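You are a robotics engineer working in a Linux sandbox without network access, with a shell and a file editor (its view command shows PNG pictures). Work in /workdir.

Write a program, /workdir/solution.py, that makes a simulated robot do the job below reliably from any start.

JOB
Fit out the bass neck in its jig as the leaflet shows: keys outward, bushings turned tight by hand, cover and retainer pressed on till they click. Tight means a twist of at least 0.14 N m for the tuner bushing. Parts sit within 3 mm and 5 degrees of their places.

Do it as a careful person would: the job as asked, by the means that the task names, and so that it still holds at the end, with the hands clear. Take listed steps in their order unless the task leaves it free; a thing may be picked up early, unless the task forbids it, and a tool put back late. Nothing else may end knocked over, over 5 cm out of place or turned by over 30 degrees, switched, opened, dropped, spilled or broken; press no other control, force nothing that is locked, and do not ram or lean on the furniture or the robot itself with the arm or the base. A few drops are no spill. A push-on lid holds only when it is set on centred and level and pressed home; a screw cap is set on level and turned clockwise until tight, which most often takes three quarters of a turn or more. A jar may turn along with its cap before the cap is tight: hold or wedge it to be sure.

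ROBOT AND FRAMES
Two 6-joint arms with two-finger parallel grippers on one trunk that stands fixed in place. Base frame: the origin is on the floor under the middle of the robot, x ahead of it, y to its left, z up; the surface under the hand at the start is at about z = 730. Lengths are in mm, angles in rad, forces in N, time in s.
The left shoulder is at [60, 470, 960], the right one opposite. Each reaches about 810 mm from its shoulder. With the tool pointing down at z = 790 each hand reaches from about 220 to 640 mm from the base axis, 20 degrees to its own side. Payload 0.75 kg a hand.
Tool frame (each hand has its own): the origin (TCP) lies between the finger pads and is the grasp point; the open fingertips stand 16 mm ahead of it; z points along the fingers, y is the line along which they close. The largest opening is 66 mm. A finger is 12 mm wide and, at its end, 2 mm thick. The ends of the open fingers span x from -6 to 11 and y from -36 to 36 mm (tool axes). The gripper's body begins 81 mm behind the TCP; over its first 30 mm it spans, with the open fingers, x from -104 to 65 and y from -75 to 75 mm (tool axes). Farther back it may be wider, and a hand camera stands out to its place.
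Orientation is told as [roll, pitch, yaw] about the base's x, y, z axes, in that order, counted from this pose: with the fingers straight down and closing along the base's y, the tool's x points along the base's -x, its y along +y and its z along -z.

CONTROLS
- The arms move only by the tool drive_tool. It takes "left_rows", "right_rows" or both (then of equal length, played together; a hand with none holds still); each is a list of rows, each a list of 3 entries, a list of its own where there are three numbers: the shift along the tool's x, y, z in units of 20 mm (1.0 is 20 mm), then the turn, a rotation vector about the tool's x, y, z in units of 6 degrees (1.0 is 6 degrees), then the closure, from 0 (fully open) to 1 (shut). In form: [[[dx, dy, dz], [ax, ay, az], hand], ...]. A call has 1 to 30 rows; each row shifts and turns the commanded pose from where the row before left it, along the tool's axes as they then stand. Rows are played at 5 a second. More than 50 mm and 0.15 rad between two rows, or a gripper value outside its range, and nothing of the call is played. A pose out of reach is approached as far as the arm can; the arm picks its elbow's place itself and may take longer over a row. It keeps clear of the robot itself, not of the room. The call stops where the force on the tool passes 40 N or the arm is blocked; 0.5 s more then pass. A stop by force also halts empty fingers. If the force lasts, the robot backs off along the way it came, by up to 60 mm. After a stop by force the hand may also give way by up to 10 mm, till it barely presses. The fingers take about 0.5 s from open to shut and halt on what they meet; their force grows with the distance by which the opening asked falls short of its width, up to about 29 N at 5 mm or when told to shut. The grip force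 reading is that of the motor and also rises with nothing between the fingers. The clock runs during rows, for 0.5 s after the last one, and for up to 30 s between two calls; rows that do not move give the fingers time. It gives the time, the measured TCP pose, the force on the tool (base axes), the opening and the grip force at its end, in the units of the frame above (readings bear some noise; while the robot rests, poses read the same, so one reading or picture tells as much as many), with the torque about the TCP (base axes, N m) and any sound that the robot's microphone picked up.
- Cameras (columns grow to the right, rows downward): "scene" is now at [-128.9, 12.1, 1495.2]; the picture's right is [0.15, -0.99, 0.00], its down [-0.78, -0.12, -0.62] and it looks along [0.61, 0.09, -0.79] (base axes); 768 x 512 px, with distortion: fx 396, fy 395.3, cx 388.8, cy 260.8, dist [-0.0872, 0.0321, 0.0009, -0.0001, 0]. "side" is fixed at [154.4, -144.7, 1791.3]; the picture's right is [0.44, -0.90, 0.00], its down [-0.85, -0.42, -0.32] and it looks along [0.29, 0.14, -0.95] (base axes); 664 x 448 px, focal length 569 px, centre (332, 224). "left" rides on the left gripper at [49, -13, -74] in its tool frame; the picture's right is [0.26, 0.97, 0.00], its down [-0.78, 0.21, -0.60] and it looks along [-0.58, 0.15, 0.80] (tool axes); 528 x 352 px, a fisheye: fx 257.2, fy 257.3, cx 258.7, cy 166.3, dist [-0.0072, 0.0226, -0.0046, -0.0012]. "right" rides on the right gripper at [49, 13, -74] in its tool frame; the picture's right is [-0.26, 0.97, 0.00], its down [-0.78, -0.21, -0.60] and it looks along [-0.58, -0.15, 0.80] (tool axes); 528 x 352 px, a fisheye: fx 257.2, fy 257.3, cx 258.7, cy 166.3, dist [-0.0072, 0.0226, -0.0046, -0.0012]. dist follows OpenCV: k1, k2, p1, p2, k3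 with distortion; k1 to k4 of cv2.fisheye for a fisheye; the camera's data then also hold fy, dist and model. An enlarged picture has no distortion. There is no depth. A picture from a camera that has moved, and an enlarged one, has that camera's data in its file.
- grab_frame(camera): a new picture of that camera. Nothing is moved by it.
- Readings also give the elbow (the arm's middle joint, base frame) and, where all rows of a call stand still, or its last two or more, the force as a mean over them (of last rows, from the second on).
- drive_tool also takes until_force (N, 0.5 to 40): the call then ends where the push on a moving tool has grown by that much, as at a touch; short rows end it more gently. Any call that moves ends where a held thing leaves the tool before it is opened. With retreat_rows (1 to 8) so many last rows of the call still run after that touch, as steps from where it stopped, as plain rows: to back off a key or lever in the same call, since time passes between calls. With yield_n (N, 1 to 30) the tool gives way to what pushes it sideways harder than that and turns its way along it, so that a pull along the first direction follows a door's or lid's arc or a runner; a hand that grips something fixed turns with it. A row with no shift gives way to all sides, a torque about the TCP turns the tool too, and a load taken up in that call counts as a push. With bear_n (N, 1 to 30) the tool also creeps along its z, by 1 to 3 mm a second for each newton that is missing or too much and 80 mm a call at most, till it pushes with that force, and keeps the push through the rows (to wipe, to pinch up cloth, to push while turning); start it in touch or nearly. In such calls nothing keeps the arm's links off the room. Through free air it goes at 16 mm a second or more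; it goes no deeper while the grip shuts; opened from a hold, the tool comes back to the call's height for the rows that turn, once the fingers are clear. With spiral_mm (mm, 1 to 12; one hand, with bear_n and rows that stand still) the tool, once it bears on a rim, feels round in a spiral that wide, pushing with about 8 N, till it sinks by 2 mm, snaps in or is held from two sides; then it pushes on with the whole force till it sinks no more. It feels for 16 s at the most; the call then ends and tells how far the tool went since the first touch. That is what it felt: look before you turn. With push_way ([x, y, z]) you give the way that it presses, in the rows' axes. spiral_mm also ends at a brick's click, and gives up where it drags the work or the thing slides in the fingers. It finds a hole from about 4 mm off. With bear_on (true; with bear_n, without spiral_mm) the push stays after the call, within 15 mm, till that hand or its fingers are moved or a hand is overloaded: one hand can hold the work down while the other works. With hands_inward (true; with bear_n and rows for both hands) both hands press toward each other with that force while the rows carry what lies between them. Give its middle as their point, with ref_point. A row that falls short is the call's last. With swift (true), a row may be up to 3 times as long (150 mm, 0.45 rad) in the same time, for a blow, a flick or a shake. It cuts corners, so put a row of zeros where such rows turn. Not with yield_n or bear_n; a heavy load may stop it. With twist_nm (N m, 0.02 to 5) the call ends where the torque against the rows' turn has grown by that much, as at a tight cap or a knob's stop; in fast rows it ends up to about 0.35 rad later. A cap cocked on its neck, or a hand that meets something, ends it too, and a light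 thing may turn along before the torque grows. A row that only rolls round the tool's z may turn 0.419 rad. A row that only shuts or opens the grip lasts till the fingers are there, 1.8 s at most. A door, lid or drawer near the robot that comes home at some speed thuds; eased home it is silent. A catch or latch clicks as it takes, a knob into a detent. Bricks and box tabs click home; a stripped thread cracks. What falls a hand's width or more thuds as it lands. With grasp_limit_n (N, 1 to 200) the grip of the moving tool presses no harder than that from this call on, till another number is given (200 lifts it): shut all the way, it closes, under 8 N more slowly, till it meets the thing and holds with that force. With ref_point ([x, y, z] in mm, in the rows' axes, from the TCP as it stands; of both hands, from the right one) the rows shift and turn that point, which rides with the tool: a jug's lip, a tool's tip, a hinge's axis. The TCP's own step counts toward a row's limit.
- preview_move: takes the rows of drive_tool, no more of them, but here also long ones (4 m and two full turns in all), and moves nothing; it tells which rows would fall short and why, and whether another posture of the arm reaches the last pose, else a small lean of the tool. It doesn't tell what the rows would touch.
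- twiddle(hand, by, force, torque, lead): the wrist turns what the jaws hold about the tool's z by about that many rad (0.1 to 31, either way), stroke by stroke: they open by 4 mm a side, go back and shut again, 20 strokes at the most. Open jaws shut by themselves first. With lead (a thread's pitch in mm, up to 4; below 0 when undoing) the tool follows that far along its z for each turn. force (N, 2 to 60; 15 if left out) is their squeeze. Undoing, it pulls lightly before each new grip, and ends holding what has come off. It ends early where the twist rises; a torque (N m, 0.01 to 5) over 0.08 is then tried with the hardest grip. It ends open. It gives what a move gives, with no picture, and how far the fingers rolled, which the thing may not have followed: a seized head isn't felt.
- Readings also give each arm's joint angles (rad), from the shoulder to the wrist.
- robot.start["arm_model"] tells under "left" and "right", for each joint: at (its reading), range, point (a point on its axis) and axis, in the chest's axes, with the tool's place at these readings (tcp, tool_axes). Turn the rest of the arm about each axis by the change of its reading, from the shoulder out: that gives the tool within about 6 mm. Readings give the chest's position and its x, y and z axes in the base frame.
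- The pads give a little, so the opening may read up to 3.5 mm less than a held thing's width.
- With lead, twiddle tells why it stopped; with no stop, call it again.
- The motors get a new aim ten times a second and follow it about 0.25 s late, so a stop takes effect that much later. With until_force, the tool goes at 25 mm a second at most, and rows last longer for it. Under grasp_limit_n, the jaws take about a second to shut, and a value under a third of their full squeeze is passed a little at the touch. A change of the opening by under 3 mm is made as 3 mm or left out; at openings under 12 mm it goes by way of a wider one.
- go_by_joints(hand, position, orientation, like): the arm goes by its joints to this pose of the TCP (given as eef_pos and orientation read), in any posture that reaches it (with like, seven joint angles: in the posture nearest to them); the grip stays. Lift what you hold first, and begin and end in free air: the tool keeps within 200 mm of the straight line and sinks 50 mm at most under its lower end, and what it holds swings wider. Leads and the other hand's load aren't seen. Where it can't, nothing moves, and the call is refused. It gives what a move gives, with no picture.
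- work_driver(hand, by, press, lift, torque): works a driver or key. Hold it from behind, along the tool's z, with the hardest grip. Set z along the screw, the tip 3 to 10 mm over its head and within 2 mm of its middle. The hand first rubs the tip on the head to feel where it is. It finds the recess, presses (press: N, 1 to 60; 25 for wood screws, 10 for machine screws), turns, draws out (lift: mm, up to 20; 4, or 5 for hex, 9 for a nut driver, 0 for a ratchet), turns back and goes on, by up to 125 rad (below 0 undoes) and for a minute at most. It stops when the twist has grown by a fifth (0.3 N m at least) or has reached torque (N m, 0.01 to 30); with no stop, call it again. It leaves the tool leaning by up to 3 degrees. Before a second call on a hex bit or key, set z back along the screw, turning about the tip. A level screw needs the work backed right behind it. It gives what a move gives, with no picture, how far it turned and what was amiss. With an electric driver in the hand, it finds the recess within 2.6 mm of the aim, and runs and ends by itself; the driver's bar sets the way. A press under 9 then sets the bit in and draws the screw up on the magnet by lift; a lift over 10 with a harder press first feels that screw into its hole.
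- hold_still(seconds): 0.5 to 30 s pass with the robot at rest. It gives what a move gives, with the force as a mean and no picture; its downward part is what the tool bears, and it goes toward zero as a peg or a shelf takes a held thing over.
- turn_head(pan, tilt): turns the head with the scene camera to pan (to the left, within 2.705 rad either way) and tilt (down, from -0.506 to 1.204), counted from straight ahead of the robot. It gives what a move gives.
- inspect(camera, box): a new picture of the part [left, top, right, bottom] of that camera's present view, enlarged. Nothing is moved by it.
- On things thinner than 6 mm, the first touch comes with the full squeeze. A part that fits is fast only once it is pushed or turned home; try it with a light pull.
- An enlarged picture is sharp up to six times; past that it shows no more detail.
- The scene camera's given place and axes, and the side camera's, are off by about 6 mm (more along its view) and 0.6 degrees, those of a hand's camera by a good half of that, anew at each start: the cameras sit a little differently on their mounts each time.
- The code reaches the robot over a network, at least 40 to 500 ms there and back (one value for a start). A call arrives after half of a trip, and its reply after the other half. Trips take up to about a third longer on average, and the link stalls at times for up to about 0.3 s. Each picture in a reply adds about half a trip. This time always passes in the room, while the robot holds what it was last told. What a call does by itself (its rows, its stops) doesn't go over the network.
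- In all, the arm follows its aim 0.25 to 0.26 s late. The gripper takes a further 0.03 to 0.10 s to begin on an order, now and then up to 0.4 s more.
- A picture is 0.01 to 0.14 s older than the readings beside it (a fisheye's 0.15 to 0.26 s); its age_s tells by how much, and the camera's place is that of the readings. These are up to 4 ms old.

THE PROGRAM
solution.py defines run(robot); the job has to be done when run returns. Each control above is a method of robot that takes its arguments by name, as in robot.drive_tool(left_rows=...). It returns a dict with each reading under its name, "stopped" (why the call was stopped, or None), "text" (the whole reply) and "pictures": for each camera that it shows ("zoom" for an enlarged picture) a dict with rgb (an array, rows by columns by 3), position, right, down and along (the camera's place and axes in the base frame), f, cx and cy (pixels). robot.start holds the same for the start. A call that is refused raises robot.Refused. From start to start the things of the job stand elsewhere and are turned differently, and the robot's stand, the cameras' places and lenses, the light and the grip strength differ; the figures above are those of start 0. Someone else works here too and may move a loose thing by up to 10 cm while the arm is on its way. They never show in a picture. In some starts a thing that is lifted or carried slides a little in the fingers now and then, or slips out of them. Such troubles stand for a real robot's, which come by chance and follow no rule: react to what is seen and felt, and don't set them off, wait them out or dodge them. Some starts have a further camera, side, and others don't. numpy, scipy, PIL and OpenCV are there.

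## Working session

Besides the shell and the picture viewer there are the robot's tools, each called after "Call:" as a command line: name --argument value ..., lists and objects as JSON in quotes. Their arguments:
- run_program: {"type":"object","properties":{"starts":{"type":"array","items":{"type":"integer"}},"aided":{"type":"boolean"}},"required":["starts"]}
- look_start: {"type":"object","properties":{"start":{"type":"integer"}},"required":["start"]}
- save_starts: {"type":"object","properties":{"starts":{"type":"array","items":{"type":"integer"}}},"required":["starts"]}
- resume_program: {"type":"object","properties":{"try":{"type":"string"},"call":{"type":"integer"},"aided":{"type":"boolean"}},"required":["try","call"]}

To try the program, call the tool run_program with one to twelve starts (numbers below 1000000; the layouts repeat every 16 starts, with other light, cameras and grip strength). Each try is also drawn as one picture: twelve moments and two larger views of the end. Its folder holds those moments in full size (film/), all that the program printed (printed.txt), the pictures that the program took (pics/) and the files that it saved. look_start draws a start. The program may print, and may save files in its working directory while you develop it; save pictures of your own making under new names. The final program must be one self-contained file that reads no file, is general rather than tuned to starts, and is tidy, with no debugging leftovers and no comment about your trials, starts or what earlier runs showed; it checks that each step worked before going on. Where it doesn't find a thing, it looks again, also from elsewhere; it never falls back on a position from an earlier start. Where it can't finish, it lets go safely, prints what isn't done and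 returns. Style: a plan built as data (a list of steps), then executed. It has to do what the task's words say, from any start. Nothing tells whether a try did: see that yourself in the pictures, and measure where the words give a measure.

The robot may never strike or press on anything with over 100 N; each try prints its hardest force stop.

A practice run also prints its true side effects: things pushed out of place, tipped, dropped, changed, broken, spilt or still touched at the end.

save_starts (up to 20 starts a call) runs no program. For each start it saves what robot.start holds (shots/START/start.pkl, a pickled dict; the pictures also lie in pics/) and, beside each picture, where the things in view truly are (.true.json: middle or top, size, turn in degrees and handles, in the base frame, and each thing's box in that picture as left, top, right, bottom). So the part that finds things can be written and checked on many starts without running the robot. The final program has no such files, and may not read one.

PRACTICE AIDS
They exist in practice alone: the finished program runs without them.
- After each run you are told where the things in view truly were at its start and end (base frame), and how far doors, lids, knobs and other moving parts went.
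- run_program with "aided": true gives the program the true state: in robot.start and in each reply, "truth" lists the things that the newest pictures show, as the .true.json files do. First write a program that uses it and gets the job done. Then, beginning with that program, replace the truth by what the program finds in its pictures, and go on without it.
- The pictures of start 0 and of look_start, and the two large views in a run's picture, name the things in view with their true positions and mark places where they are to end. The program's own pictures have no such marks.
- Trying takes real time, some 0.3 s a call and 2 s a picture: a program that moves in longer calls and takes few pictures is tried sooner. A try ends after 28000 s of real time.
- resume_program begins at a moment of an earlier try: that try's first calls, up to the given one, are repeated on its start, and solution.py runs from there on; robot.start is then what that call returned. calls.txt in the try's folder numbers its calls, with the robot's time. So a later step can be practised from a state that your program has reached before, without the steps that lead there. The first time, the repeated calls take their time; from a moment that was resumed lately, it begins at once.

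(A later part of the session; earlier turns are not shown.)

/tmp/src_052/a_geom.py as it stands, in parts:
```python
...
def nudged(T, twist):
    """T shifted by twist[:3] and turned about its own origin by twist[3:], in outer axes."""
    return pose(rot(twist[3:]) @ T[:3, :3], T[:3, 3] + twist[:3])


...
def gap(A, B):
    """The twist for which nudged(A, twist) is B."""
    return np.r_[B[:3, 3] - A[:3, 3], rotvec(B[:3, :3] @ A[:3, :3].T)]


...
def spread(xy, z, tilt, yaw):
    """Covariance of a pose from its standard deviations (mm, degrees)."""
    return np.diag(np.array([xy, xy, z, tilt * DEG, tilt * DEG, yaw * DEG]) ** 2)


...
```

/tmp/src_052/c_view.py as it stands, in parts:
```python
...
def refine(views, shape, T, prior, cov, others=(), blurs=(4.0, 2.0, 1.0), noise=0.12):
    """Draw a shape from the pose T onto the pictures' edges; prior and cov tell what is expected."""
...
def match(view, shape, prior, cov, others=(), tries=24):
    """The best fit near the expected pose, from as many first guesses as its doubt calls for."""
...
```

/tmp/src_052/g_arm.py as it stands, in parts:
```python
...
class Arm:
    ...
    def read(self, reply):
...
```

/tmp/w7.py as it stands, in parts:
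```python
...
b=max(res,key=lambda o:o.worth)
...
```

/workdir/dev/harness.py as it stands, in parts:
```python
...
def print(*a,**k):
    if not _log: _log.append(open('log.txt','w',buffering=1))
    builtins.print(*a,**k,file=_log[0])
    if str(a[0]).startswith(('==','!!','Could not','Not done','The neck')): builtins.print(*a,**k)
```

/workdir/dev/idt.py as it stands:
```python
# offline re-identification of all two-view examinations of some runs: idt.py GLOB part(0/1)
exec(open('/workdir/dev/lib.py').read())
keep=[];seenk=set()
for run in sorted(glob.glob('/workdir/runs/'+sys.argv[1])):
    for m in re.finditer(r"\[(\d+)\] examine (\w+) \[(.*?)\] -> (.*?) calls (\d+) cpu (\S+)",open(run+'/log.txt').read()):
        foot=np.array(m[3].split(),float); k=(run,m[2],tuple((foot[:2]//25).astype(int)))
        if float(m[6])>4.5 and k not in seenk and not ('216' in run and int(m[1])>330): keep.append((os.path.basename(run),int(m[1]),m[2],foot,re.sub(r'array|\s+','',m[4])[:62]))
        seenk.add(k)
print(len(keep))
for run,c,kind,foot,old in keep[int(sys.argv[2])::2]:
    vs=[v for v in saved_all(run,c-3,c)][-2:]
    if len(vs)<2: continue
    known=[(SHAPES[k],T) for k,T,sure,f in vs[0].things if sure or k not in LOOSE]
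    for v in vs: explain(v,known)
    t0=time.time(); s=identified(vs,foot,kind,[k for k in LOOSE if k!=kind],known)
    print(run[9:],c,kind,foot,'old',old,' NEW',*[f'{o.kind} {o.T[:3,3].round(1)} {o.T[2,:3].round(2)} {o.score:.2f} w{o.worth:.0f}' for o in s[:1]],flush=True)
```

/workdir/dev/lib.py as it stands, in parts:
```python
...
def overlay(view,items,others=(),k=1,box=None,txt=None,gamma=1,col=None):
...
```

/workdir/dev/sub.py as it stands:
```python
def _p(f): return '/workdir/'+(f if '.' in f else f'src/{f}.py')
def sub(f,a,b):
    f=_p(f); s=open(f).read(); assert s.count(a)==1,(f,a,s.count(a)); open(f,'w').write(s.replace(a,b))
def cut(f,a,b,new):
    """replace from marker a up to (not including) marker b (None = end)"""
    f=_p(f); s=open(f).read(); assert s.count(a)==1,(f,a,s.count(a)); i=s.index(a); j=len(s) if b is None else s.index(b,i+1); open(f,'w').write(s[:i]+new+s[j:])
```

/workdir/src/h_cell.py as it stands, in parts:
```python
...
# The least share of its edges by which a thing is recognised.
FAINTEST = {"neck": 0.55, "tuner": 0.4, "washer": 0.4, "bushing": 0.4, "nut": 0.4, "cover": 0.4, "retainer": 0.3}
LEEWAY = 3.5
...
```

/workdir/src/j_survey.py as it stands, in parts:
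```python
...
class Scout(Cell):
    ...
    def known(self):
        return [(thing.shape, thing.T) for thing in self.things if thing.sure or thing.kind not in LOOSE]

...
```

View /tmp/a.png

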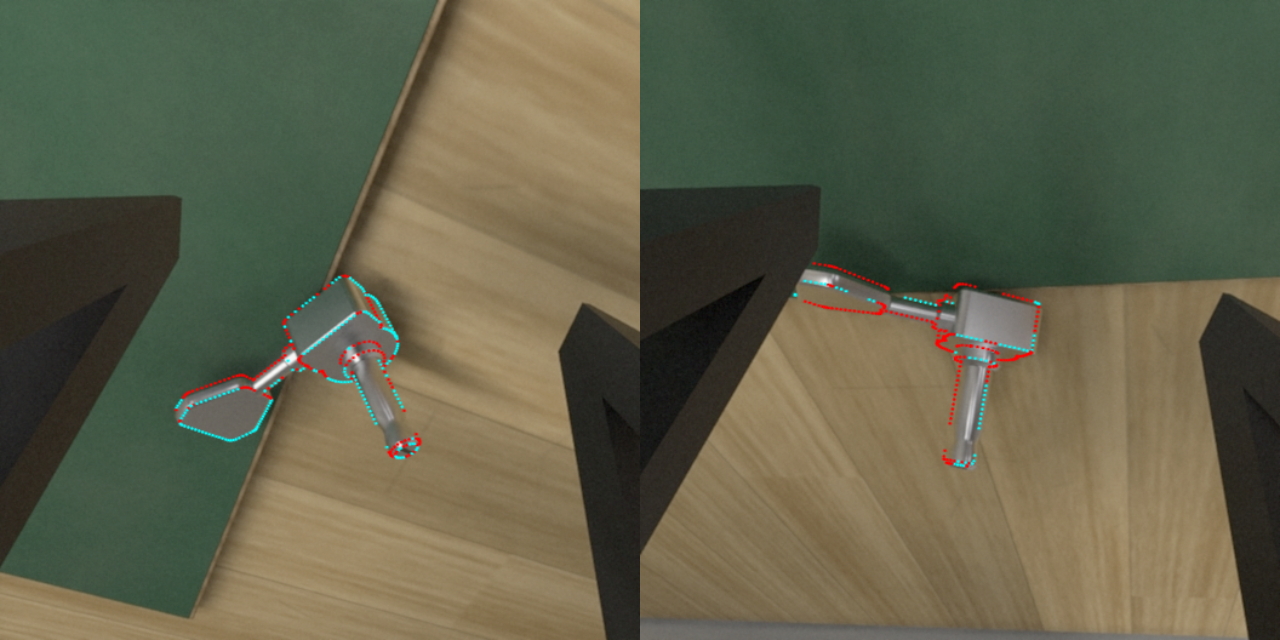

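```bash
cd /workdir; cat >> /tmp/w7.py <<'EOF'
import time
for v in vs:
    for doubts in ((3,3,0.3,0.3),(3,3,3,3),(2,2,5,5)):
        t=time.time();f=match(v,b.shape,b.T,spread(*doubts),known)
        print(doubts,round(f.score,2),(gap(b.T,f.T)*(1,1,1,57,57,57)).round(1),round(time.time()-t,2))
    rng=np.random.default_rng(0); cov=spread(3,3,5,5)
    fs=[refine([v],b.shape,nudged(b.T,g),b.T,3*cov,known,(5.,3.,2.,1.)) for g in rng.multivariate_normal(np.zeros(6),cov,60)]
    f=max(fs,key=lambda f:f.score); print('rand',round(f.score,2),(gap(b.T,f.T)*(1,1,1,57,57,57)).round(1)); v.best=f.T
cv2.imwrite('/tmp/a.png',np.hstack([cv2.resize(overlay(v,[(b.shape,v.best)]+known[:1],gamma=.7),(640,640)) for v in vs]))
EOF
python3 /tmp/w7.py | tail -8; ls shots | head -30; python3 -c "
import json
d=json.load(open('/workdir/shots/8/pics/000_scene.true.json'))
for t in (d if isinstance(d,list) else d.get('things',d)): 
    if 'tuner' in str(t.get('name')): print({k:v for k,v in t.items() if k!='box'})
"
```

```text
(3, 3, 0.3, 0.3) 0.53 [ 0.2  0.  -0.2 -0.  -0.  -0. ] 0.6
(3, 3, 3, 3) 0.54 [ 0.2  0.  -0.3 -0.  -0.1 -0. ] 0.69
(2, 2, 5, 5) 0.54 [ 0.2  0.  -0.3 -0.  -0.1 -0. ] 0.61
rand 0.53 [ 0.2  0.  -0.3 -0.  -0.  -0. ]
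(3, 3, 0.3, 0.3) 0.38 [-1.2 -0.   1.3  0.4 -0.1  0.3] 0.58
(3, 3, 3, 3) 0.37 [ -2.1   6.4  -9.7 -10.8   3.8  -8. ] 0.65
(2, 2, 5, 5) 0.36 [ -3.1   2.4  -5.9 -11.3   2.6  -9.3] 0.67
rand 0.35 [ -2.6  -4.9   0.2 -10.5   5.1  -5.7]
0
1
10
11
12
13
14
15
2
3
4
5
6
7
8
9
{'name': 'bass tuner', 'centre': [642.0, 551.0, 764.0], 'size': [39.0, 69.0, 52.0], 'yaw': -123.0, 'tilt': 32, 'foot_top_z': [728.0, 801.0]}
{'name': 'tuner washer', 'centre': [416.0, 425.0, 749.0], 'size': [21.0, 21.0, 2.0], 'yaw': -90.0, 'tilt': 0, 'foot_top_z': [748.0, 750.0]}
{'name': 'bass tuner', 'centre': [590.0, 428.0, 766.0], 'size': [39.0, 69.0, 52.0], 'yaw': -90.0, 'tilt': 0, 'foot_top_z': [740.0, 791.0]}
{'name': 'tuner washer', 'centre': [416.0, 369.0, 749.0], 'size': [21.0, 21.0, 2.0], 'yaw': -90.0, 'tilt': 0, 'foot_top_z': [748.0, 750.0]}
{'name': 'bass tuner', 'centre': [647.0, 375.0, 766.0], 'size': [39.0, 69.0, 52.0], 'yaw': 88.0, 'tilt': 0, 'foot_top_z': [740.0, 791.0]}
{'name': 'tuner washer', 'centre': [416.0, 313.0, 749.0], 'size': [21.0, 21.0, 2.0], 'yaw': -90.0, 'tilt': 0, 'foot_top_z': [748.0, 750.0]}
{'name': 'bass tuner', 'centre': [590.0, 304.0, 766.0], 'size': [39.0, 69.0, 52.0], 'yaw': -90.0, 'tilt': 0, 'foot_top_z': [740.0, 791.0]}
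{'name': 'tuner washer', 'centre': [416.0, 257.0, 749.0], 'size': [21.0, 21.0, 2.0], 'yaw': -90.0, 'tilt': 0, 'foot_top_z': [748.0, 750.0]}
{'name': 'bass tuner', 'centre': [677.0, 234.0, 766.0], 'size': [39.0, 69.0, 52.0], 'yaw': -79.0, 'tilt': 0, 'foot_top_z': [740.0, 791.0]}
{'name': 'tuner washer', 'centre': [416.0, 201.0, 749.0], 'size': [21.0, 21.0, 2.0], 'yaw': -90.0, 'tilt': 0, 'foot_top_z': [748.0, 750.0]}
{'name': 'tuner bushing', 'centre': [404.0, -165.0, 748.0], 'size': [22.0, 19.0, 17.0], 'yaw': -136.0, 'tilt': 0, 'foot_top_z': [740.0, 757.0]}
{'name': 'tuner bushing', 'centre': [418.0, -329.0, 738.0], 'size': [22.0, 19.0, 17.0], 'yaw': 15.0, 'tilt': 180, 'foot_top_z': [730.0, 747.0]}
{'name': 'tuner bushing', 'centre': [478.0, -189.0, 748.0], 'size': [22.0, 19.0, 17.0], 'yaw': 52.0, 'tilt': 0, 'foot_top_z': [740.0, 757.0]}
{'name': 'tuner bushing', 'centre': [514.0, -265.0, 748.0], 'size': [22.0, 19.0, 17.0], 'yaw': 176.0, 'tilt': 0, 'foot_top_z': [740.0, 757.0]}
```

```bash
cd /workdir; python3 - <<'EOF'
exec(open('/workdir/dev/sub.py').read())
sub('h_cell','"tuner": 0.4,','"tuner": 0.34,')
EOF
(time python3 dev/idt.py '052_start21[056]' 1) 2>&1 | tail -20; cat src/k_hands.py
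```

```text
19
210 724 bushing [  85. -480.   -0.] old [('bushing',([84.6,-479.6,0.3]),'up',([-0.,0.02,1.]),56)]['bus  NEW bushing [  84.6 -479.8    0.4] [-0.01 -0.01  1.  ] 0.75 w495
210 885 cover [   3. -176.    0.] old [('cover',([5.5,-176.2,-0.3]),'up',([-0.01,0.01,1.]),4)]['cove  NEW cover [   4.9 -176.4   -0.3] [-0.01  0.01  1.  ] 0.72 w387
215 68 bushing [109.  74.   0.] old []['kit:0.88/718']  NEW
215 286 tuner [  80. -120.   -0.] old []['neck:0.80/1037']  NEW
216 204 tuner [279. 360.   0.] old [][]  NEW tuner [280.2 358.7  -5.1] [ 0.13 -0.51  0.85] 0.45 w269
216 244 bushing [328. 337.   0.] old []['kit:0.78/129']  NEW
216 304 tuner [ 75. 371. -14.] old []['neck:0.79/127']  NEW
216 314 tuner [ 229. -508.   -9.] old []['kit:0.76/389']  NEW
216 324 tuner [-62. 371. -15.] old []['neck:0.86/721']  NEW

real	2m43.417s
user	2m43.766s
sys	0m0.264s
# ------------------------------------------------------------------- handling

ON_THE_FLAT = spread(5, 0.1, 0.2, 10)
NECK_WEIGHT = 7.0


def pushing(force):
    return np.array([0, 0, -force, 0, 0, 0.0])


class Hands(Scout):
    """Picking up, setting down and seating."""

    def pick(self, part, job):
        """Take a part by a grip and lift it; False if it lies otherwise than planned for."""
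        arm, expected, width, touch = job.arm, part.T, job.pinch.width, KINDS[part.kind].touch
        _, opening, aside = self.leeway(part.T @ job.grip, width, part)
        arm.closure = 1 - opening / OPENING
        over = apply(part.T, part.shape.corners)[:, 2].max() - apply(part.T @ job.grip, tip_corners(0))[:, 2].min() + 3
        self.travel(arm, backed(part.T @ job.grip, max(over + 4, 24)))
        bias = np.zeros(3)
        for attempt in range(4):
            if not self.look(arm, apply(part.T, job.pinch.point), part, ON_THE_FLAT):
                raise Trouble(f"a {part.kind} is not where it was seen", part)
            moved = gap(expected, part.T)
            if length(moved[:3]) > 6 or length(moved[3:]) > 10 * DEG:
                return False
            arm.settle(backed(shifted(part.T @ job.grip, aside), 10 if opening > width + 18 else max(over, 8)), 1.0, 3)
            if attempt == 0:
                self.look(arm, apply(part.T, job.pinch.point), part, ON_THE_FLAT)
                self.grips_tried.append(part.T @ job.grip)
            tool = shifted(part.T @ job.grip, aside)
            lands = self.clearance(apply(shifted(tool, -1.5 * Z), tip_corners(width + 2)), part, 1.0).min() < 0
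            arm.follow(arm.line(shifted(tool, -Z - bias), 5), pushing(4 * lands))
            if lands and arm.tool[2, 3] > tool[2, 3] + 0.9 + abs(tool[2, 0]):
                arm.follow([arm.joints(shifted(tool, -Z - bias))] * 2, pushing(6.5))
            miss = gap(tool, arm.tool)[:3]
            closing = miss @ tool[:3, 1]
            if (abs(closing) < 2 + 0.4 * attempt and length((miss - closing * tool[:3, 1])[:2]) < 2
                    and abs(miss[2]) < (1.2 + abs(tool[2, 0]) if lands else 2.0)):
                break
            if miss[2] < 3.5:
                bias = np.clip(bias + 0.7 * miss, -3, (3, 3, 0.5 if lands else 1.5))
            arm.move(backed(arm.tool, 14), 7)
        else:
            raise Trouble(f"the fingers do not get round the {part.kind}")
        for force in (touch, touch + 5):
            arm.grip(0, min(force, 200))
            if arm.width < width + 0.8:
                break
        if abs(arm.width + 1.0 - width) > 2.5:
            raise Trouble(f"the fingers did not close on the {part.kind}", part)
        inside = inv(arm.tool) @ part.T
        inside[1, 3] -= apply(inside, job.pinch.point)[1]
        part.put(inside, about(apply(inside, job.pinch.point), inside, (1, 0.3, 0.7, 0.8, 4, 3)), arm)
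        arm.held, arm.job, arm.taken_at = part, job, arm.tool
        arm.load = -pushing(NECK_WEIGHT * (part.kind == "neck"))
        arm.move(shifted(arm.tool, 22 * Z), 6)
        self.check_hold(arm)
        if touch < 200 and job.pinch.cost < POOR:
            arm.grip(0)
        return True

    def check_hold(self, arm, target=None, watcher=None, size=220):
        """See how the part sits in the fingers now."""
        part, inside = arm.held, self.belief[arm.held]
        pivot = apply(inside, arm.job.pinch.point)
        self.belief.fade(part, 1.0, about(pivot, inside, (0.15, 0.03, 0.1, 0.05, 0.5, 0.3)))
        slide = about(pivot, inside, (2.5, 0.3, 2, 1, 10, 6) if part.kind != "neck" else (3, 0.3, 2, 1.5, 3, 1))
        if not self.look(watcher or arm, apply(arm.tool, pivot) if target is None else target, part, slide, size):
            raise Trouble(f"the {part.kind} is not in the fingers as it should be", part)

    def see(self, arm, part, slide=None):
        """Make out a part that has been let go: from where the hand is, or else from other sides."""
        if not self.look(arm, part.centre, part, slide):
            for swing, tilt in ((0, -10), (70, 10), (-70, 10)):
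                if self.measure(self.visit(part.centre, 60, swing, tilt), part, FAINTEST[part.kind], slide).found:
                    return
            raise Trouble(f"the {part.kind} is not seen where it was put", part)

    def holding_at(self, arm, T, rise=0.0):
        """The tool's pose that has the held part at T, or so much above it."""
        return shifted(T, rise * Z) @ inv(self.belief[arm.held])

    def release(self, arm, T, cov):
        """Open the fingers and lift them off the part, which is then expected at T."""
        part = arm.held
        arm.load = np.zeros(6)
        arm.grip(arm.width + 9)
        part.put(T, cov)
        arm.held = None
        arm.move(shifted(arm.tool, 28 * Z), 9)

    def free_rise(self, arm, T):
        """How near to T the fingertips let the held part come down."""
        return next((h for h in np.arange(0, 6, 0.5)
                     if self.room(self.holding_at(arm, T, h), arm.width, arm.held, cap=1.0) > 0), 6.0)

    def set_down(self, arm, T):
        """Stand the held part on a level place or a peg, and see how it comes to rest."""
        part = arm.held
        if any(np.allclose(T[:3, 3], peg[:3, 3], atol=0.1) for peg in WASHER_PEGS):
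            self.seat(arm, T, PEG_TOP - PEG_Z, (2.2, 0.8), 2.5)
        else:
            self.travel(arm, self.holding_at(arm, T, 14))
            self.check_hold(arm)
            foot = apply(part.T, part.shape.corners)[:, 2].min() - apply(T, part.shape.corners)[:, 2].min()
            T = shifted(T, (part.T[2, 3] - T[2, 3] - foot) * Z)
            arm.move(self.holding_at(arm, T, self.free_rise(arm, T) - 0.7), 4)
        self.release(arm, shifted(T, (part.T[:3, 3] - T[:3, 3]) * (1, 1, 0)), spread(1.2, 0.1, 0.2, 3))
        if T[2, 2] < 0.995 or not self.look(arm, part.centre, part, ON_THE_FLAT):
            self.refind(part)

    def bring(self, kind, goals):
        """Get a part into a hand that can take it to one of the goals, regrasping on the way."""
        for _ in range(10):
            part = self.find(kind)
            job = Planner(self, part).plan(goals)
            if self.shove(part, 0.3) if job is None or job.poor else kind == "cover" and self.shove(part, 1.0):
                continue
            if job is None:
                raise Trouble(f"no way is seen to carry the {kind}", part)
            if self.pick(part, job):
                if job.final:
                    return job.arm, part, job.goal
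                self.set_down(job.arm, job.goal)
        raise Trouble(f"the {kind} could not be brought to its place")

    def let_go(self, arm):
        """Put back what a hand still holds, open it and lift it clear."""
        part, arm.trim = arm.held, np.zeros(6)
        if part and arm.width > arm.job.pinch.width - 4:
            with contextlib.suppress(Trouble):
                self.travel(arm, shifted(arm.taken_at, 20 * Z), 25)
                arm.move(shifted(arm.taken_at, 0.5 * Z), 4)
        if part:
            part.put(part.T, spread(3, 1, 3, 3))
        arm.held, arm.load = None, np.zeros(6)
        arm.grip(max(arm.width, min(arm.width + 12, 40 + 26 * (part is self.neck))))
        arm.follow(arm.paced([arm.q, arm.raised(arm.tool, 40)], 10))

    def fingertip(self, point, part, stroke=0.0):
        """An arm and a pose with the tip of its shut fingers at a point, from which they can make a stroke."""
        def poses_for(arm):
            grid = np.array(list(itertools.product(range(-90, 91, 30), range(0, 46, 5))))
            poses = [tool_at(point, arm.heading(point) + a * DEG, b * DEG) @ at(-TIP[0] - 4.6 * (b > 0), 0, -TIP[2]) for a, b in grid]
            costs = ((grid / (90, 15)) ** 2).sum(1) + arm.strain(np.array([shifted(T, stroke) for T in poses]))
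            return np.array(poses), costs

        return self.easiest(self.arms.values(), poses_for,
                            lambda T: min(self.room(shifted(T, share * stroke + Z), 0, part) for share in (0, 0.5, 1)) > 1.2)

    def shove(self, part, least):
        """Push a part that is hemmed in a little way into the open, lengthwise if it can be;
        False if there is no way that gains it at least so much room."""
        corners, foot, radius = apply(part.T, part.shape.corners), foot_of(part.shape, part.T), part.shape.radius
        probes = np.vstack([ring(circle(radius + more), 5.0) for more in (5, 15)]) + foot

        def gain(way):
            free = min(self.clearance(corners + far * way + 2.5 * Z, part, 1.0).min() for far in (4, 10, 16, 22, 28)) > 0
            borne = self.clearance(ring(circle(radius), -4.0) + foot + 28 * way, part, 1.0).max() < 0
            return free * borne * np.mean(self.clearance(probes + 26 * way, part, 4.0) - self.clearance(probes, part, 4.0))

        for way in sorted(across(TURNS), key=lambda way: -gain(way) * np.ptp(corners @ way))[:6]:
            for height in np.arange(foot[2] + 2, corners[:, 2].max() - 2.5) if gain(way) > least else ():
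                upper = corners[corners[:, 2] > height + 1]
                start = np.r_[upper.mean(0)[:2], height] - (radius + 9) * way
                stroke = (((upper - start) @ way).min() + 28) * way
                if self.clearance(np.vstack([ring(circle(7), 0.0) + start + share * stroke for share in (0, 0.5, 1)]), part, 2.0).min() > 0.7:
                    arm, T = self.fingertip(start, part, stroke)
                    arm.closure = 1.0
                    self.travel(arm, shifted(T, 15 * Z))
                    self.bearings(arm, start)
                    arm.settle(T, 0.8, 3)
                    arm.move(shifted(T, stroke), 3)
                    arm.move(shifted(T, stroke - 5 * way + 30 * Z), 8)
                    self.refind(part)
                    return True
        return False

    def press(self, part, clicks):
        """Press on a part's top with shut fingers, harder and harder, till there have been so many clicks."""
        top = apply(part.T, part.shape.corners[:, 2].max() * Z)
        arm, T = self.fingertip(top, part)
        arm.closure = 1.0
        self.travel(arm, shifted(T, 20 * Z))
        self.bearings(arm, top)
        arm.settle(shifted(T, 5 * Z), 0.8, 4)
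        arm.move(T, 3)
        for force in (6, 11, 16, 20, 24, 27, 30, 32):
            arm.follow([arm.joints(shifted(T, -Z))] * 2, pushing(force))
            if self.clicks >= clicks or length(arm.force) > 32:
                break
        arm.follow([arm.joints(T)] * 2)
        arm.move(shifted(T, 25 * Z), 8)
        return arm

    def seat(self, arm, goal, rim, sinks, force=4.0):
        """Put the held part into its hole. It meets the rim so high above the goal and is in once it has sunk
        by the first of the sinks, or after a thorough search by the second."""
        part, mouth = arm.held, goal[:3, 3] + rim * Z
        self.travel(arm, self.holding_at(arm, goal, rim + 12))
        for attempt in range(4):
            self.check_hold(arm, mouth)
            arm.settle(self.holding_at(arm, goal, rim + 3.5), 0.8, 3, self.belief[part][:3, 3])
            self.check_hold(arm, mouth)
            arm.move(self.holding_at(arm, goal, rim - 1), 3)
            bias = np.zeros(3)
            for rounds in range(7):
                if mouth[2] - part.T[2, 3] > sinks[rounds > 2]:
                    return
                search = (arm.stir, arm.wiggle)[rounds % 2]
                search(shifted(self.holding_at(arm, goal, rim - sinks[0] - 0.3), -bias), 1.6 + 0.25 * rounds, pushing(force))
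                bias[:2] = np.clip(bias + 0.6 * (part.T[:3, 3] - mouth), -2, 2)[:2]
            arm.move(shifted(arm.tool, 12 * Z), 4)
        raise Trouble(f"the {part.kind} does not go in")
```

```bash
cd /workdir; cat src/m_job.py src/n_run.py; cat dev/harness.py
```

```text
# -------------------------------------------------------------------- the job

POCKETS = [at(JIG_X + x, y, POCKET_Z, 0 if x > 0 else np.pi) for x, y in HOLES]
NECK_HOME, HEADSTOCK = at(JIG_X, 0, NECK_Z), np.array([0, -255.0, 0])
ASSEMBLY = joined([(SHAPES["neck"], NECK_HOME)] + [(SHAPES["tuner"], T) for T in POCKETS])
SIDINGS = [(x, y, 0) for y in range(-365, -466, -20) for x in range(10, 231, 22)] + [(228, -120, 0), (228, -70, 0)]
# How far a fitted part may be seen to stand and to lean from its goal (mm, degrees).
SLACK = {"tuner": (1.5, 3.5), "washer": (2.8, 15), "nut": (2.0, 4.5), "cover": (2.5, 8), "retainer": (2.5, 10)}


def sits(part, goal, ease=1.0):
    shift, tilt = ease * np.array(SLACK[part.kind])
    return (length(gap(goal, part.T)[:3]) < shift and angle_between(goal[:3, 2], part.T[:3, 2]) < tilt * DEG
            and abs(wrap(yaw_of(part.T) - yaw_of(goal), 2 * np.pi / KINDS[part.kind].folds)) < 8 * DEG)


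def covered(points):
    """Whether any of these points lies under or close beside the neck and its tuners once they are in the jig."""
    return min(ASSEMBLY.clearance(ring(points[:, :2], z), 20.0).min() for z in (21.0, 35.0)) < 8


class Fitter(Hands):
    """The steps of the leaflet. Each raises Trouble unless it is seen to have worked."""

    def __init__(self, robot):
        super().__init__(robot)
        self.threaded, self.clicks_due = None, {}

    def recover(self, lost):
        """Let go with both hands, and look anew for a part that is lost or was held."""
        for arm in self.arms.values():
            lost = arm.held or lost
            if not arm.parked:
                with contextlib.suppress(Trouble, self.robot.Refused):
                    self.let_go(arm)
        self.allow_drift(1.2)
        if lost:
            self.threaded = None
            with contextlib.suppress(Trouble, self.robot.Refused):
                self.refind(lost)

    def accept(self, arm, part, goal, ease=1.0):
        """Count a part as fitted only if it is seen at its goal."""
        part.fitted = False
        self.see(arm, part, spread(3, 3, 8, 8))
        if not sits(part, goal, ease):
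            raise Trouble(f"the {part.kind} does not sit right")
        part.fitted = True

    def in_place(self, kind, goals):
        """Whether the next part of a kind sits at one of these goals already; it then counts as fitted."""
        part = self.find(kind)
        part.fitted = any(sits(part, goal) for goal in goals)
        return part.fitted

    def vacant(self, kind, goals):
        taken = [part.T[:2, 3] for part in self.parts(kind, True)]
        return [T for T in goals if all(length(T[:2, 3] - place) > 20 for place in taken)]

    def clear_jig(self):
        """Move aside the parts that the keys or the neck would cover."""
        for _ in range(8):
            part = next((thing for thing in self.things if thing.kind in LOOSE and thing.kind != "tuner" and not thing.fitted
                         and covered(apply(thing.T, thing.shape.corners))), None)
            if part is None:
                return
            if not part.sure:
                self.examine(part.kind, part.centre * (1, 1, 0))
                continue
            spots = [T for T in self.roomy(SIDINGS, part) if not covered(ring(circle(30, *T[:2, 3]), 0))]
            arm, _, goal = self.bring(part.kind, [T @ rest for T in spots[:4] for rest in KINDS[part.kind].rests([Z])[:12]])
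            self.set_down(arm, goal)
        raise Trouble("the jig is not clear")

    def fit_tuner(self):
        goals = self.vacant("tuner", POCKETS)
        if self.in_place("tuner", goals):
            return
        arm, part, goal = self.bring("tuner", goals)
        self.seat(arm, goal, PLATE_Z - POCKET_Z, (2.3, 2.0))
        arm.follow(arm.line(self.holding_at(arm, goal), 2), pushing(3))
        self.release(arm, goal, spread(0.5, 1.5, 3, 1.5))
        self.accept(arm, part, goal)

    def recheck(self, *kinds):
        """Look again at the fitted parts of these kinds; one that has left its place counts as loose again."""
        for part in [part for kind in kinds for part in self.parts(kind, True)]:
            self.accept(self.face(part.centre, 80), part, part.T, 1.4)

    def neck_is_home(self, arms=None):
        """Whether the neck is seen to lie in the jig at both of its ends."""
        def worst():
            return max(length(apply(self.neck.T, end) - apply(NECK_HOME, end)) / most
                       for end, most in ((HEADSTOCK, 1.6), (290 * Y, 3.0)))

        if worst() < 3:
            for swing in (-70, 70, 0):
                self.visit(apply(NECK_HOME, HEADSTOCK + HEAD_Z * Z), 70, swing, 0, arms=arms, size=300)
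        return worst() < 1

    def fit_neck(self):
        self.find("neck")
        if not self.neck_is_home():
            if self.neck.T[0, 3] < JIG_X - 60:
                self.recheck("tuner")
            if not self.neck_is_home([self.lay_neck()]):
                raise Trouble("the neck does not sit right")
        self.neck.fitted = True

    def lay_neck(self):
        """One hand holds the neck where it balances; the other, which is returned, watches the holes meet the posts."""
        arm, neck, goal = self.bring("neck", [NECK_HOME])
        head, rim = apply(goal, HEADSTOCK), POCKET_Z + POST_TOP - NECK_Z
        watcher, T = self.vantage(head + 50 * Z, 70, 0, -15, [other for other in self.arms.values() if other is not arm], 45)
        watcher.closure, watcher.parked = 0.0, False
        self.cross(watcher, T)
        self.bearings(watcher, head, 300, neck)

        def watch():
            self.check_hold(arm, apply(neck.T, HEADSTOCK + HEAD_Z * Z), watcher, 300)
            return apply(neck.T, HEADSTOCK) - head

        arm.move(self.holding_at(arm, pose(goal[:3, :3], neck.T[:3, 3] * (1, 1, 0)), NECK_Z + rim + 19), 8)
        self.check_hold(arm, size=340)
        arm.follow(arm.paced([arm.q, *arm.line(self.holding_at(arm, goal, rim + 19), 30)], 12))
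        watch()
        for attempt in range(6):
            arm.settle(self.holding_at(arm, goal, rim + 11), 1.2, 3, apply(self.belief[neck], HEADSTOCK))
            if length(watch()[:2]) < 2.0:
                arm.move(self.holding_at(arm, goal, rim - 12), 5)
                height = watch()[2]
                if height < rim - 2.5:
                    break
                arm.move(shifted(arm.tool, 22 * Z), 6)
        else:
            raise Trouble("the neck does not go over the posts")
        for attempt in range(8):
            if height > 5 and attempt < 3:
                arm.follow(arm.line(self.holding_at(arm, goal, 1), 4), pushing(2 * attempt))
            else:
                arm.stir(self.holding_at(arm, goal), 1.2 + 0.3 * attempt, pushing(4))
            height = watch()[2]
            if height < 1.2:
                break
        self.release(arm, goal, about(head, goal, (0.7, 0.7, 2, 0.3, 0.5, 0.1)))
        self.bearings(arm, neck.centre, 340)
        return watcher

    def posts(self, kind, height, turns):
        """The poses at this height on the posts that have no part of this kind yet."""
        return self.vacant(kind, [at(*tuner.T[:2, 3], height, turn) for tuner in self.parts("tuner", True) for turn in turns])

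    def slide_on(self, arm, goal, height):
        """Put the held part over its post and down to so high above the goal, as far as the fingers allow."""
        part = arm.held
        self.seat(arm, goal, POCKET_Z + POST_TOP - goal[2, 3], (3.0, 2.7), 2.5)
        height = max(height, self.free_rise(arm, goal))
        for attempt in range(5):
            arm.move(self.holding_at(arm, goal, max(height, part.T[2, 3] - goal[2, 3] - 12) - 0.7), 3)
            above = part.T[2, 3] - goal[2, 3]
            if above < height + 2 + 0.5 * attempt:
                return
            if arm.force[2] > 3:
                arm.stir(self.holding_at(arm, goal, above - 2), 1.5, pushing(1))
        raise Trouble(f"the {part.kind} sticks on its post")

    def fit_washer(self):
        goals = self.posts("washer", FACE_Z, [0])
        if self.in_place("washer", goals):
            return
        arm, part, goal = self.bring("washer", goals)
        self.slide_on(arm, goal, 0.0)
        self.release(arm, goal, spread(1.0, 0.5, 1, 1))
        self.accept(arm, part, goal)

    def height_of(self, arm, part, goal):
        """How far a bushing is seen to stand above its goal."""
        part.put(pose(rz(yaw_of(part.T)), goal[:3, 3] + 5 * Z), spread(0.4, 4, 1, 15))
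        self.see(arm, part)
        return part.T[2, 3] - goal[2, 3]

    def fit_bushing(self):
        """Put a bushing on a post, unless one is loose there already, and turn it tight."""
        if self.threaded is None:
            arm, part, goal = self.bring("bushing", self.posts("bushing", FACE_Z + WASHER_Z - TUBE_Z, TURNS[:4]))
            self.slide_on(arm, goal, TUBE_Z + 0.5)
            self.release(arm, shifted(goal, 7.5 * Z), spread(0.4, 3, 1, 10))
            self.threaded = arm, part, goal
        arm, part, goal = self.threaded
        spanner = Spanner(self, arm, goal)
        for attempt in itertools.count():
            height = self.height_of(arm, part, goal)
            if height < 6.5:
                break
            if attempt == 8:
                raise Trouble("a bushing does not pass its washer")
            spanner.jiggle(yaw_of(part.T))
        spanner.tighten(yaw_of(part.T), height)
        if self.height_of(arm, part, goal) > 1.8:
            raise Trouble("a bushing is not down on its washer")
        part.fitted, self.threaded = True, None

    def insert(self, kind, goals, rim, sinks):
        """Put a part into its hole in the neck, whose rim it meets so high above its goal."""
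        arm, part, goal = self.bring(kind, goals)
        self.seat(arm, goal, rim, sinks)
        arm.follow(arm.line(self.holding_at(arm, goal, self.free_rise(arm, goal)), 2), pushing(3))
        self.release(arm, goal, spread(0.4, 1.5, 2, 1))
        return arm, part, goal

    def fit_nut(self):
        goals = [self.neck.T @ at(0, NUT_Y, SLOT_Z, turn) for turn in (0, np.pi)]
        if not self.in_place("nut", goals):
            self.accept(*self.insert("nut", goals, BOARD_Z - SLOT_Z, (3.5, 1.5)))

    def click_in(self, kind, home, rim, sinks):
        clicks, goal = self.clicks_due.setdefault(kind, self.clicks + 1), self.neck.T @ home
        if self.clicks >= clicks and self.in_place(kind, [goal]):
            return
        arm, part, goal = self.insert(kind, [goal], rim, sinks)
        self.see(arm, part, spread(3, 3, 8, 8))
        if length(gap(goal, part.T)[:3] * (1, 1, 0.4)) > 2:
            raise Trouble(f"the {kind} is not in its hole")
        arm = self.press(part, clicks)
        if self.clicks < clicks:
            raise Trouble(f"the {kind} does not click")
        part.put(goal, spread(0.4, 1, 1, 1))
        self.accept(arm, part, goal)

    def fit_cover(self):
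        self.click_in("cover", at(0, COVER_Y, HEAD_Z - TAB_Z), TAB_Z, (3.0, 0.5))

    def fit_retainer(self):
        self.click_in("retainer", at(*RETAINER_XY, HEAD_Z - PIN_Z), PIN_Z, (3.0, 1.5))

    def check_all(self):
        self.recheck("nut", "cover", "retainer")
# ------------------------------------------------------------------- the plan

# A step with a kind is done as long as so many parts of that kind are fitted; any other, once it has worked.
Step = collections.namedtuple("Step", "name action kind count", defaults=(None, 1))
FIVE = range(1, 6)
PLAN = [
    Step("find the jig, the neck and the parts", Fitter.survey),
    Step("clear the jig", Fitter.clear_jig),
    *(Step(f"set tuner {k} in its pocket, key outward", Fitter.fit_tuner, "tuner", k) for k in FIVE),
    Step("lay the neck over the posts", Fitter.fit_neck, "neck"),
    *(Step(f"put washer {k} on its post", Fitter.fit_washer, "washer", k) for k in FIVE),
    *(Step(f"turn bushing {k} tight", Fitter.fit_bushing, "bushing", k) for k in FIVE),
    Step("set the nut in its slot", Fitter.fit_nut, "nut"),
    Step("press the cover on", Fitter.fit_cover, "cover"),
    Step("press the retainer on", Fitter.fit_retainer, "retainer"),
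    Step("see that the small parts still sit", Fitter.check_all),
]
ATTEMPTS = 6


def attempt(fitter, step):
    """Whether a step works; if not, both hands let go."""
    fitter.allow_drift(0.3)
    try:
        step.action(fitter)
    except (Trouble, fitter.robot.Refused) as trouble:
        print(f"Could not {step.name}: {trouble}.")
        fitter.recover(getattr(trouble, "lost", None))
        return False
    return True


def run(robot):
    fitter, worked, tries = Fitter(robot), set(), collections.Counter()
    while True:
        undone = [step for step in PLAN if (len(fitter.parts(step.kind, True)) < step.count if step.kind else step not in worked)]
        if not undone or tries[undone[0]] == ATTEMPTS:
            break
        tries[undone[0]] += 1
        if attempt(fitter, undone[0]):
            worked.add(undone[0])
    with contextlib.suppress(Trouble, robot.Refused):
        fitter.park_both()
    print("Not done: " + "; ".join(step.name for step in undone) + "." if undone else "The neck is fitted out.")
# ------------------------------------------------------------ dev harness
import pickle, os, sys, time, types
np.set_printoptions(precision=2,suppress=True,linewidth=200)
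class Proxy:
    def __init__(s,robot): s.robot=robot; s.start=robot.start; s.Refused=robot.Refused; s.calls=0; s.truth=robot.start.get('truth'); s.t=robot.start['t']
    def __getattr__(s,name):
        f=getattr(s.robot,name)
        def call(**k):
            r=f(**k); s.calls+=1; s.last=r; s.truth=r.get('truth') or s.truth; s.t=r.get('t',s.t)
            if name in('inspect','grab_frame'): p=next(iter(r['pictures'].values())); s.picture={**p,'rgb':cv2.imencode('.png',np.asarray(p['rgb']))[1]}
            for line in r['text'].split('\n'):
                if any(w in line.lower() for w in ('sound','click','thud','crack','heard')): print('   [%d] %s'%(s.calls,line[:200]))
            return r
        return call
class _P(pickle.Pickler):
    def persistent_id(s,o):
        if isinstance(o,Proxy): return ('robot',)
        if isinstance(o,Shape):
            for k,v in SHAPES.items():
                if v is o: return ('shape',k)
        if isinstance(o,(type,types.FunctionType)) and globals().get(o.__name__) is o and o.__module__==Shape.__module__: return ('g',o.__name__)
class _U(pickle.Unpickler):
    def persistent_load(s,p): return s.robot if p[0]=='robot' else SHAPES[p[1]] if p[0]=='shape' else globals()[p[1]]
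def checkpoint(cell,name,**extra):
    rb=cell.robot
    with open(f'state_{name}.pkl','wb') as f: _P(f).dump((cell,extra,rb.calls,rb.start,rb.truth))
    print(f'-- checkpoint {name} call {rb.calls} t {rb.t}')
def restore(robot,path):
    with open(path,'rb') as f:
        u=_U(f); u.robot=robot; cell,extra,robot.calls,robot.start,robot.truth=u.load()
    for a in cell.arms.values():
        if a.trim.ndim==2: a.trim=np.zeros(6); a.synced=True
        a.phase=getattr(a,'phase',0.); a.clicks=getattr(a,'clicks',0); a.oriented=getattr(a,'oriented',True)
    if not hasattr(cell,'leads'):
        cell.leads=[]; cell.kit_place=None; cell.neck=cell.things[[t.kind for t in cell.things].index('neck')]
        for t in cell.things: t.sure=True
    cell.grips_tried=getattr(cell,'grips_tried',[]); cell.threaded=getattr(cell,'threaded',None); cell.clicks_due=getattr(cell,'clicks_due',{}); cell.white=getattr(cell,'white',np.full(3,205.,np.float32))
    return cell,extra
def drive(robot,steps=None,state=None,attempts=5,first=0):
    import traceback
    rb=Proxy(robot); f=restore(rb,'/workdir/runs/'+state)[0] if state else Fitter(rb); done=[]; worked={0,1} if state else set(); tries=collections.Counter()
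    try:
        while True:
            todo=[k for k in (steps or range(len(PLAN))) if (len(f.parts(PLAN[k].kind,True))<PLAN[k].count if PLAN[k].kind else k not in worked)]
            if not todo: break
            k=todo[0]
            if tries[k]==attempts: print(f'!! gave up at step {k} call {rb.calls}'); break
            tries[k]+=1
            print(f'#### step {k} {PLAN[k][0]} call {rb.calls} t {rb.t}')
            if attempt(f,PLAN[k]): worked.add(k); checkpoint(f,str(k)); done.append(f'{k}:{rb.calls}')
        f.park_both()
    except Exception: print('!! '+traceback.format_exc()[-700:])
    print('== done',*done[-3:],'t',rb.t,'cpu %.0f'%time.process_time()); return f
_recover=Fitter.recover
def _rec(s,lost):
    print(f'!!   at call {s.robot.calls}'); _recover(s,lost); checkpoint(s,f'r{s.robot.calls}')
Fitter.recover=_rec
def dots(view,items,txt=None):
    im=view.rgb[...,::-1].copy()
    for shape,T,others in items:
        t=Trace(view,shape,T,others,most=1200)
        if not len(t.uv): continue
        for u,q in zip(t.uv,t.support()):
            cv2.circle(im,(int(u[0]*16),int(u[1]*16)),10,(255,255,0) if q>.4 else (0,0,255),-1,cv2.LINE_AA,4)
    if txt: cv2.putText(im,txt,(5,15),0,.5,(0,255,255))
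    return im
def shot(cell,view,txt=''):
    items=[(t.shape,t.T,[(o.shape,o.T) for o in cell.things if o is not t]) for t in cell.things]
    cv2.imwrite(f'ov_{cell.robot.calls:04d}.jpg',dots(view,items,f'{cell.robot.calls} {txt}'),[1,88])
def six(g): return '['+' '.join('%.2f'%v for v in g[:3])+' | '+' '.join('%.1f'%(v/DEG) for v in g[3:])+']'
def truth_list(rb,n):
    out=[]
    for t in (rb.truth['things'] if isinstance(rb.truth,dict) else rb.truth):
        c=np.array(t['centre'])-(n[0],n[1],740); z=t['foot_top_z'][0]-740; y=t['yaw']*DEG; k=t['name'].split()[-1]
        if k=='tuner': y+=np.pi/2; c=c-rz(y)@(21.3,-6.8,0)
        if k in('nut','neck'): y+=np.pi/2
        out.append((k,at(c[0],c[1],z,y),t))
    return out
def truth_setup(cell):
    rb=cell.robot; things=rb.truth['things'] if isinstance(rb.truth,dict) else rb.truth
    cell.n=n=[t['centre'] for t in things if 'neck' in t['name']][0][:2]
    for a in cell.arms.values(): a.stand(inv(at(n[0],n[1],740)))
    for k,T,t in truth_list(rb,n):
        if t['tilt']<3: cell.things.append(Thing(k,cell.belief,T,spread(1,.1,.1,.3 if k=='neck' else 3)))
def traced(cls,name,show):
    f=getattr(cls,name)
    def g(s,*a,**k):
        pre=show(s,None,True,*a,**k); r=f(s,*a,**k); show(s,(r,pre),False,*a,**k); return r
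    setattr(cls,name,g)
_line=[]
def _measure(s,r,before,view,thing,*a,**k):
    if before: return thing.T.copy()
    f,T0=r
    if f.span>120 or thing.kind not in('kit','neck'): _line.append(f'{thing.kind}:{f.score:.2f}/{f.span:.0f}'+('' if f.found else '!')+(' d'+six(gap(T0,thing.T)) if thing.kind!='kit' and length(gap(T0,thing.T)*[1,1,1,30,30,30])>.8 else ''))
    s._view=view
    if k.get('shape'): s._in=1; _look(s,None,False,view.arm); _line.clear()
def _look(s,r,before,arm,*a,**k):
    if before: _line.clear(); s._in=getattr(s,'_in',0)+1; return
    s._in-=1
    if not s._in:
        print(f'  [{s.robot.calls}] look {arm.hand[0]}',*_line); shot(s,s._view); v=s._view; del s._view
        pickle.dump(dict(T=v.T,blind=np.packbits(v.blind),pic=s.robot.picture,things=[(t.kind,t.T,t.sure,t.fitted) for t in s.things]),open(f'view_{s.robot.calls:04d}.pkl','wb'))
def _examine(s,r,before,kind,foot):
    if before: return time.process_time(),s.robot.calls,list(s.things)
    new=[t for t in s.things if t not in r[1][2]]
    print(f'[{s.robot.calls}] examine {kind}',foot.round(),'->',[(t.kind,t.T[:3,3].round(1),'up',t.T[2,:3].round(2),round(yaw_of(t.T)/DEG)) for t in new],_line[-1:],f'calls {s.robot.calls-r[1][1]} cpu {time.process_time()-r[1][0]:.1f}')
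    if hasattr(s,'_view'): shot(s,s._view,'examined'); del s._view
def _survey(s,r,before):
    if before: return time.process_time()
    print(f'[{s.robot.calls}] t={s.robot.t} survey cpu {time.process_time()-r[1]:.0f} neck',six(gap(np.eye(4),s.neck.T)))
    for k in LOOSE: print('    ',k,*[f'{l.worth:.0f}{"*" if l.thing else ""}@({l.foot[0]:.0f},{l.foot[1]:.0f},{l.foot[2]:.0f})' +(f't{np.degrees(np.arccos(np.clip(l.T[2,2],-1,1))):.0f}' if l.T[2,2]<.99 else '') for l in s.leads if l.kind==k])
def _settle(s,r,before,T,*a,**k):
    if before: return s.robot.calls
    print(f'  [{s.robot.calls}] settle {s.robot.calls-r[1]}x',gap(T,s.tool)[:3])
def _move(s,r,before,T,*a,**k):
    if not before: print(f'  [{s.robot.calls}] move',gap(T,s.tool)[:3],'F',s.force)
_jl=[]
def _follow(s,r,before,path,wrench=0.,*a,**k):
    if before: return s.q.copy(),s.trim.copy()
    if not _jl: _jl.append(open('joints.pkl','wb'))
    pickle.dump(dict(call=s.robot.calls,t=s.robot.t,hand=s.hand,q0=r[1][0],trim=r[1][1],path=np.array(path),wrench=wrench,load=s.load.copy(),q=s.q.copy(),aim=joints_for(s.hand,s.aim)[0],F=s.force,M=s.moment,w=s.width,held=s.held and s.held.kind,by=sys._getframe(2).f_code.co_name,stop=r[0]),_jl[0]); _jl[0].flush()
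    if not before and (np.any(wrench) or a or 'width' in k or sys._getframe(2).f_code.co_name=='pick'): print(f'  [{s.robot.calls}] push',gap(s.place_of(path[-1]),s.tool)[:3],'F',s.force,'w',s.width,'Mz %.2f'%(-s.moment@tool_reading(s.reply,s.hand)[:3,2]),'STOP' if r[0] else '')
def _grip(s,r,before,w,*a,**k):
    if not before: print(f'  [{s.robot.calls}] grip {w:.0f} ->',s.width,s.reply[s.hand+'_finger_force'])
def _plan(s,r,before,*a,**k):
    if before: return time.process_time()
    if r[0] is None: print('plan: none'); return
    c=r[0]; U=s.part.T@c.grip; V=c.goal@c.grip; tl=lambda U:round(angle_between(U[:3,2],-Z)/DEG*np.sign(-U[2,0]))
    print(f'[{s.cell.robot.calls}] t={s.cell.robot.t} plan {s.part.kind} {c.arm.hand} final={c.final} from',s.part.T[:3,3].round(),'to',c.goal[:3,3].round(),f'tilt {tl(U)} {tl(V)} st {[round(float(joints_for(c.arm.hand,inv(c.arm.base)@W)[1])) for W in (U,V)]} w={c.pinch.width} d={c.pinch.depth} poor={c.poor} cpu {time.process_time()-r[1]:.1f}')
def _span(s,r,before,*a):
    if not before: s.cell._spanner=s; print(f'  spanner {s.arm.hand} tilt {s.tilt/DEG:.0f} from {s.start/DEG:.0f} to {s.end/DEG:.0f} stretch',[round(float(joints_for(s.arm.hand,inv(s.arm.base)@s.tool(y))[1])) for y in (s.start,(s.start+s.end)/2,s.end)])
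def _shove(s,r,before,part,least):
    if not before and r[0]: print(f'[{s.robot.calls}] shove',r[0])
for _c,_n,_f in ((Hands,'shove',_shove),(Spanner,'__init__',_span),(Cell,'measure',_measure),(Cell,'look',_look),(Cell,'bearings',_look),(Scout,'examine',_examine),(Scout,'survey',_survey),(Arm,'settle',_settle),(Arm,'move',_move),(Arm,'follow',_follow),(Arm,'grip',_grip),(Planner,'plan',_plan)): traced(_c,_n,_f)
PLAN[0]=PLAN[0]._replace(action=Fitter.survey)
import builtins
_log=[]
def print(*a,**k):
    if not _log: _log.append(open('log.txt','w',buffering=1))
    builtins.print(*a,**k,file=_log[0])
    if str(a[0]).startswith(('==','!!','Could not','Not done','The neck')): builtins.print(*a,**k)
```

```bash
cd /workdir; dev/lg 052_start211 95 118; echo; dev/lg 052_start212 112 135
```

```text
[95] grip 0 -> 8.1 33.2
[96] move [1.02 -0.95 -1.72] F [6.3 -3.6 -1.5]
[97] look l tuner:0.83/897
[100] look l kit:0.99/1226 tuner:0.73/956
[103] settle 3x [0.47 0.07 0.3]
[104] look l kit:0.98/1182 tuner:0.74/953
[105] move [1.19 -0.25 1.41] F [-4.4 4. -0.6]
[106] push [0.41 0.24 -1.7] F [3.4 -3.1 6.3] w 8.1 Mz 0.02
[107] push [0.41 0.15 0.1] F [-3.1 2.9 2.] w 8.1 Mz 0.03
[108] grip 17 -> 17.1 0.0
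[109] move [0.56 -0.77 0.33] F [5.6 -6.2 -0.3]
[110] look l kit:0.97/1218 tuner:0.68/860 d[0.02 0.15 -1.57 | -0.0 0.1 0.8]
Could not set tuner 1 in its pocket, key outward: the tuner does not sit right.
!! at call 110
[111] grip 29 -> 29.1 0.1
#### step 2 set tuner 1 in its pocket, key outward call 112 t 234.5
[112] t=234.5 plan tuner right final=True from [169. -200. 10.] to [169. -304. 12.] tilt 15 15 st [528, 459] w=9.2 d=8 poor=False cpu 0.1
[116] look r kit:0.96/1213 tuner:0.64/1021 d[0.13 0.11 1.29 | -0.0 0.1 -0.3]
[118] settle 2x [0.35 -0.27 -0.03]

[112] look l kit:0.80/281
[112] examine tuner [263. 46. 0.] -> [('tuner', ([283.3, 56.6, 0.]), 'up', ([-0.01, -0.02, 1.]), -136)] ['tuner:0.55/767'] calls 4 cpu 1.9
[112] t=254.0 plan tuner left final=False from [283. 57. 0.] to [85. -112. 0.] tilt 50 50 st [585, 543] w=9.2 d=8 poor=False cpu 0.8
[114] look l tuner:0.59/917
[115] settle 1x [-0.5 -0.51 0.17]
[116] look l tuner:0.63/1353 d[2.40 0.51 0.40 | -0.0 -0.3 -0.5]
[117] push [-0.49 0.23 -1.06] F [-2. 1.2 1.2] w 29.0 Mz 0.03
[118] move [0.56 1.02 -0.03] F [5. -3.6 -1.6]
[119] look l tuner:0.63/1287 d[-2.38 -0.06 -0.17 | -0.1 -0.0 -0.0]
[122] settle 3x [0.29 1.38 -1.4]
[123] push [0.59 -0.37 2.35] F [-2.7 1.7 0.7] w 29.0 Mz 0.02
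[124] move [-0.3 0.25 -1.75] F [-5.9 4.3 -1.1]
[125] look l tuner:0.64/1237
[127] settle 2x [0.61 0.16 0.66]
[128] push [0.7 1.4 -0.9] F [-0.9 0.6 0.] w 29.0 Mz -0.02
[129] move [-0.07 -0.15 -0.28] F [-1.1 0.8 -0.3]
[130] look l tuner:0.61/1330
[131] settle 1x [0.8 0.21 -0.23]
[132] push [-0.85 -1.71 -1.93] F [-1.3 0.9 0.4] w 29.0 Mz 0.02
[133] move [1.21 0.48 -1.97] F [9. -4.9 -1.3]
Could not set tuner 2 in its pocket, key outward: the fingers do not get round the tuner.
!! at call 133
[134] grip 40 -> 40.0 0.1
#### step 3 set tuner 2 in its pocket, key outward call 135 t 297.9
[135] t=297.9 plan tuner left final=False from [283. 57. 0.] to [85. -112. 0.] tilt 50 50 st [583, 543] w=9.2 d=8 poor=False cpu 0.8
```

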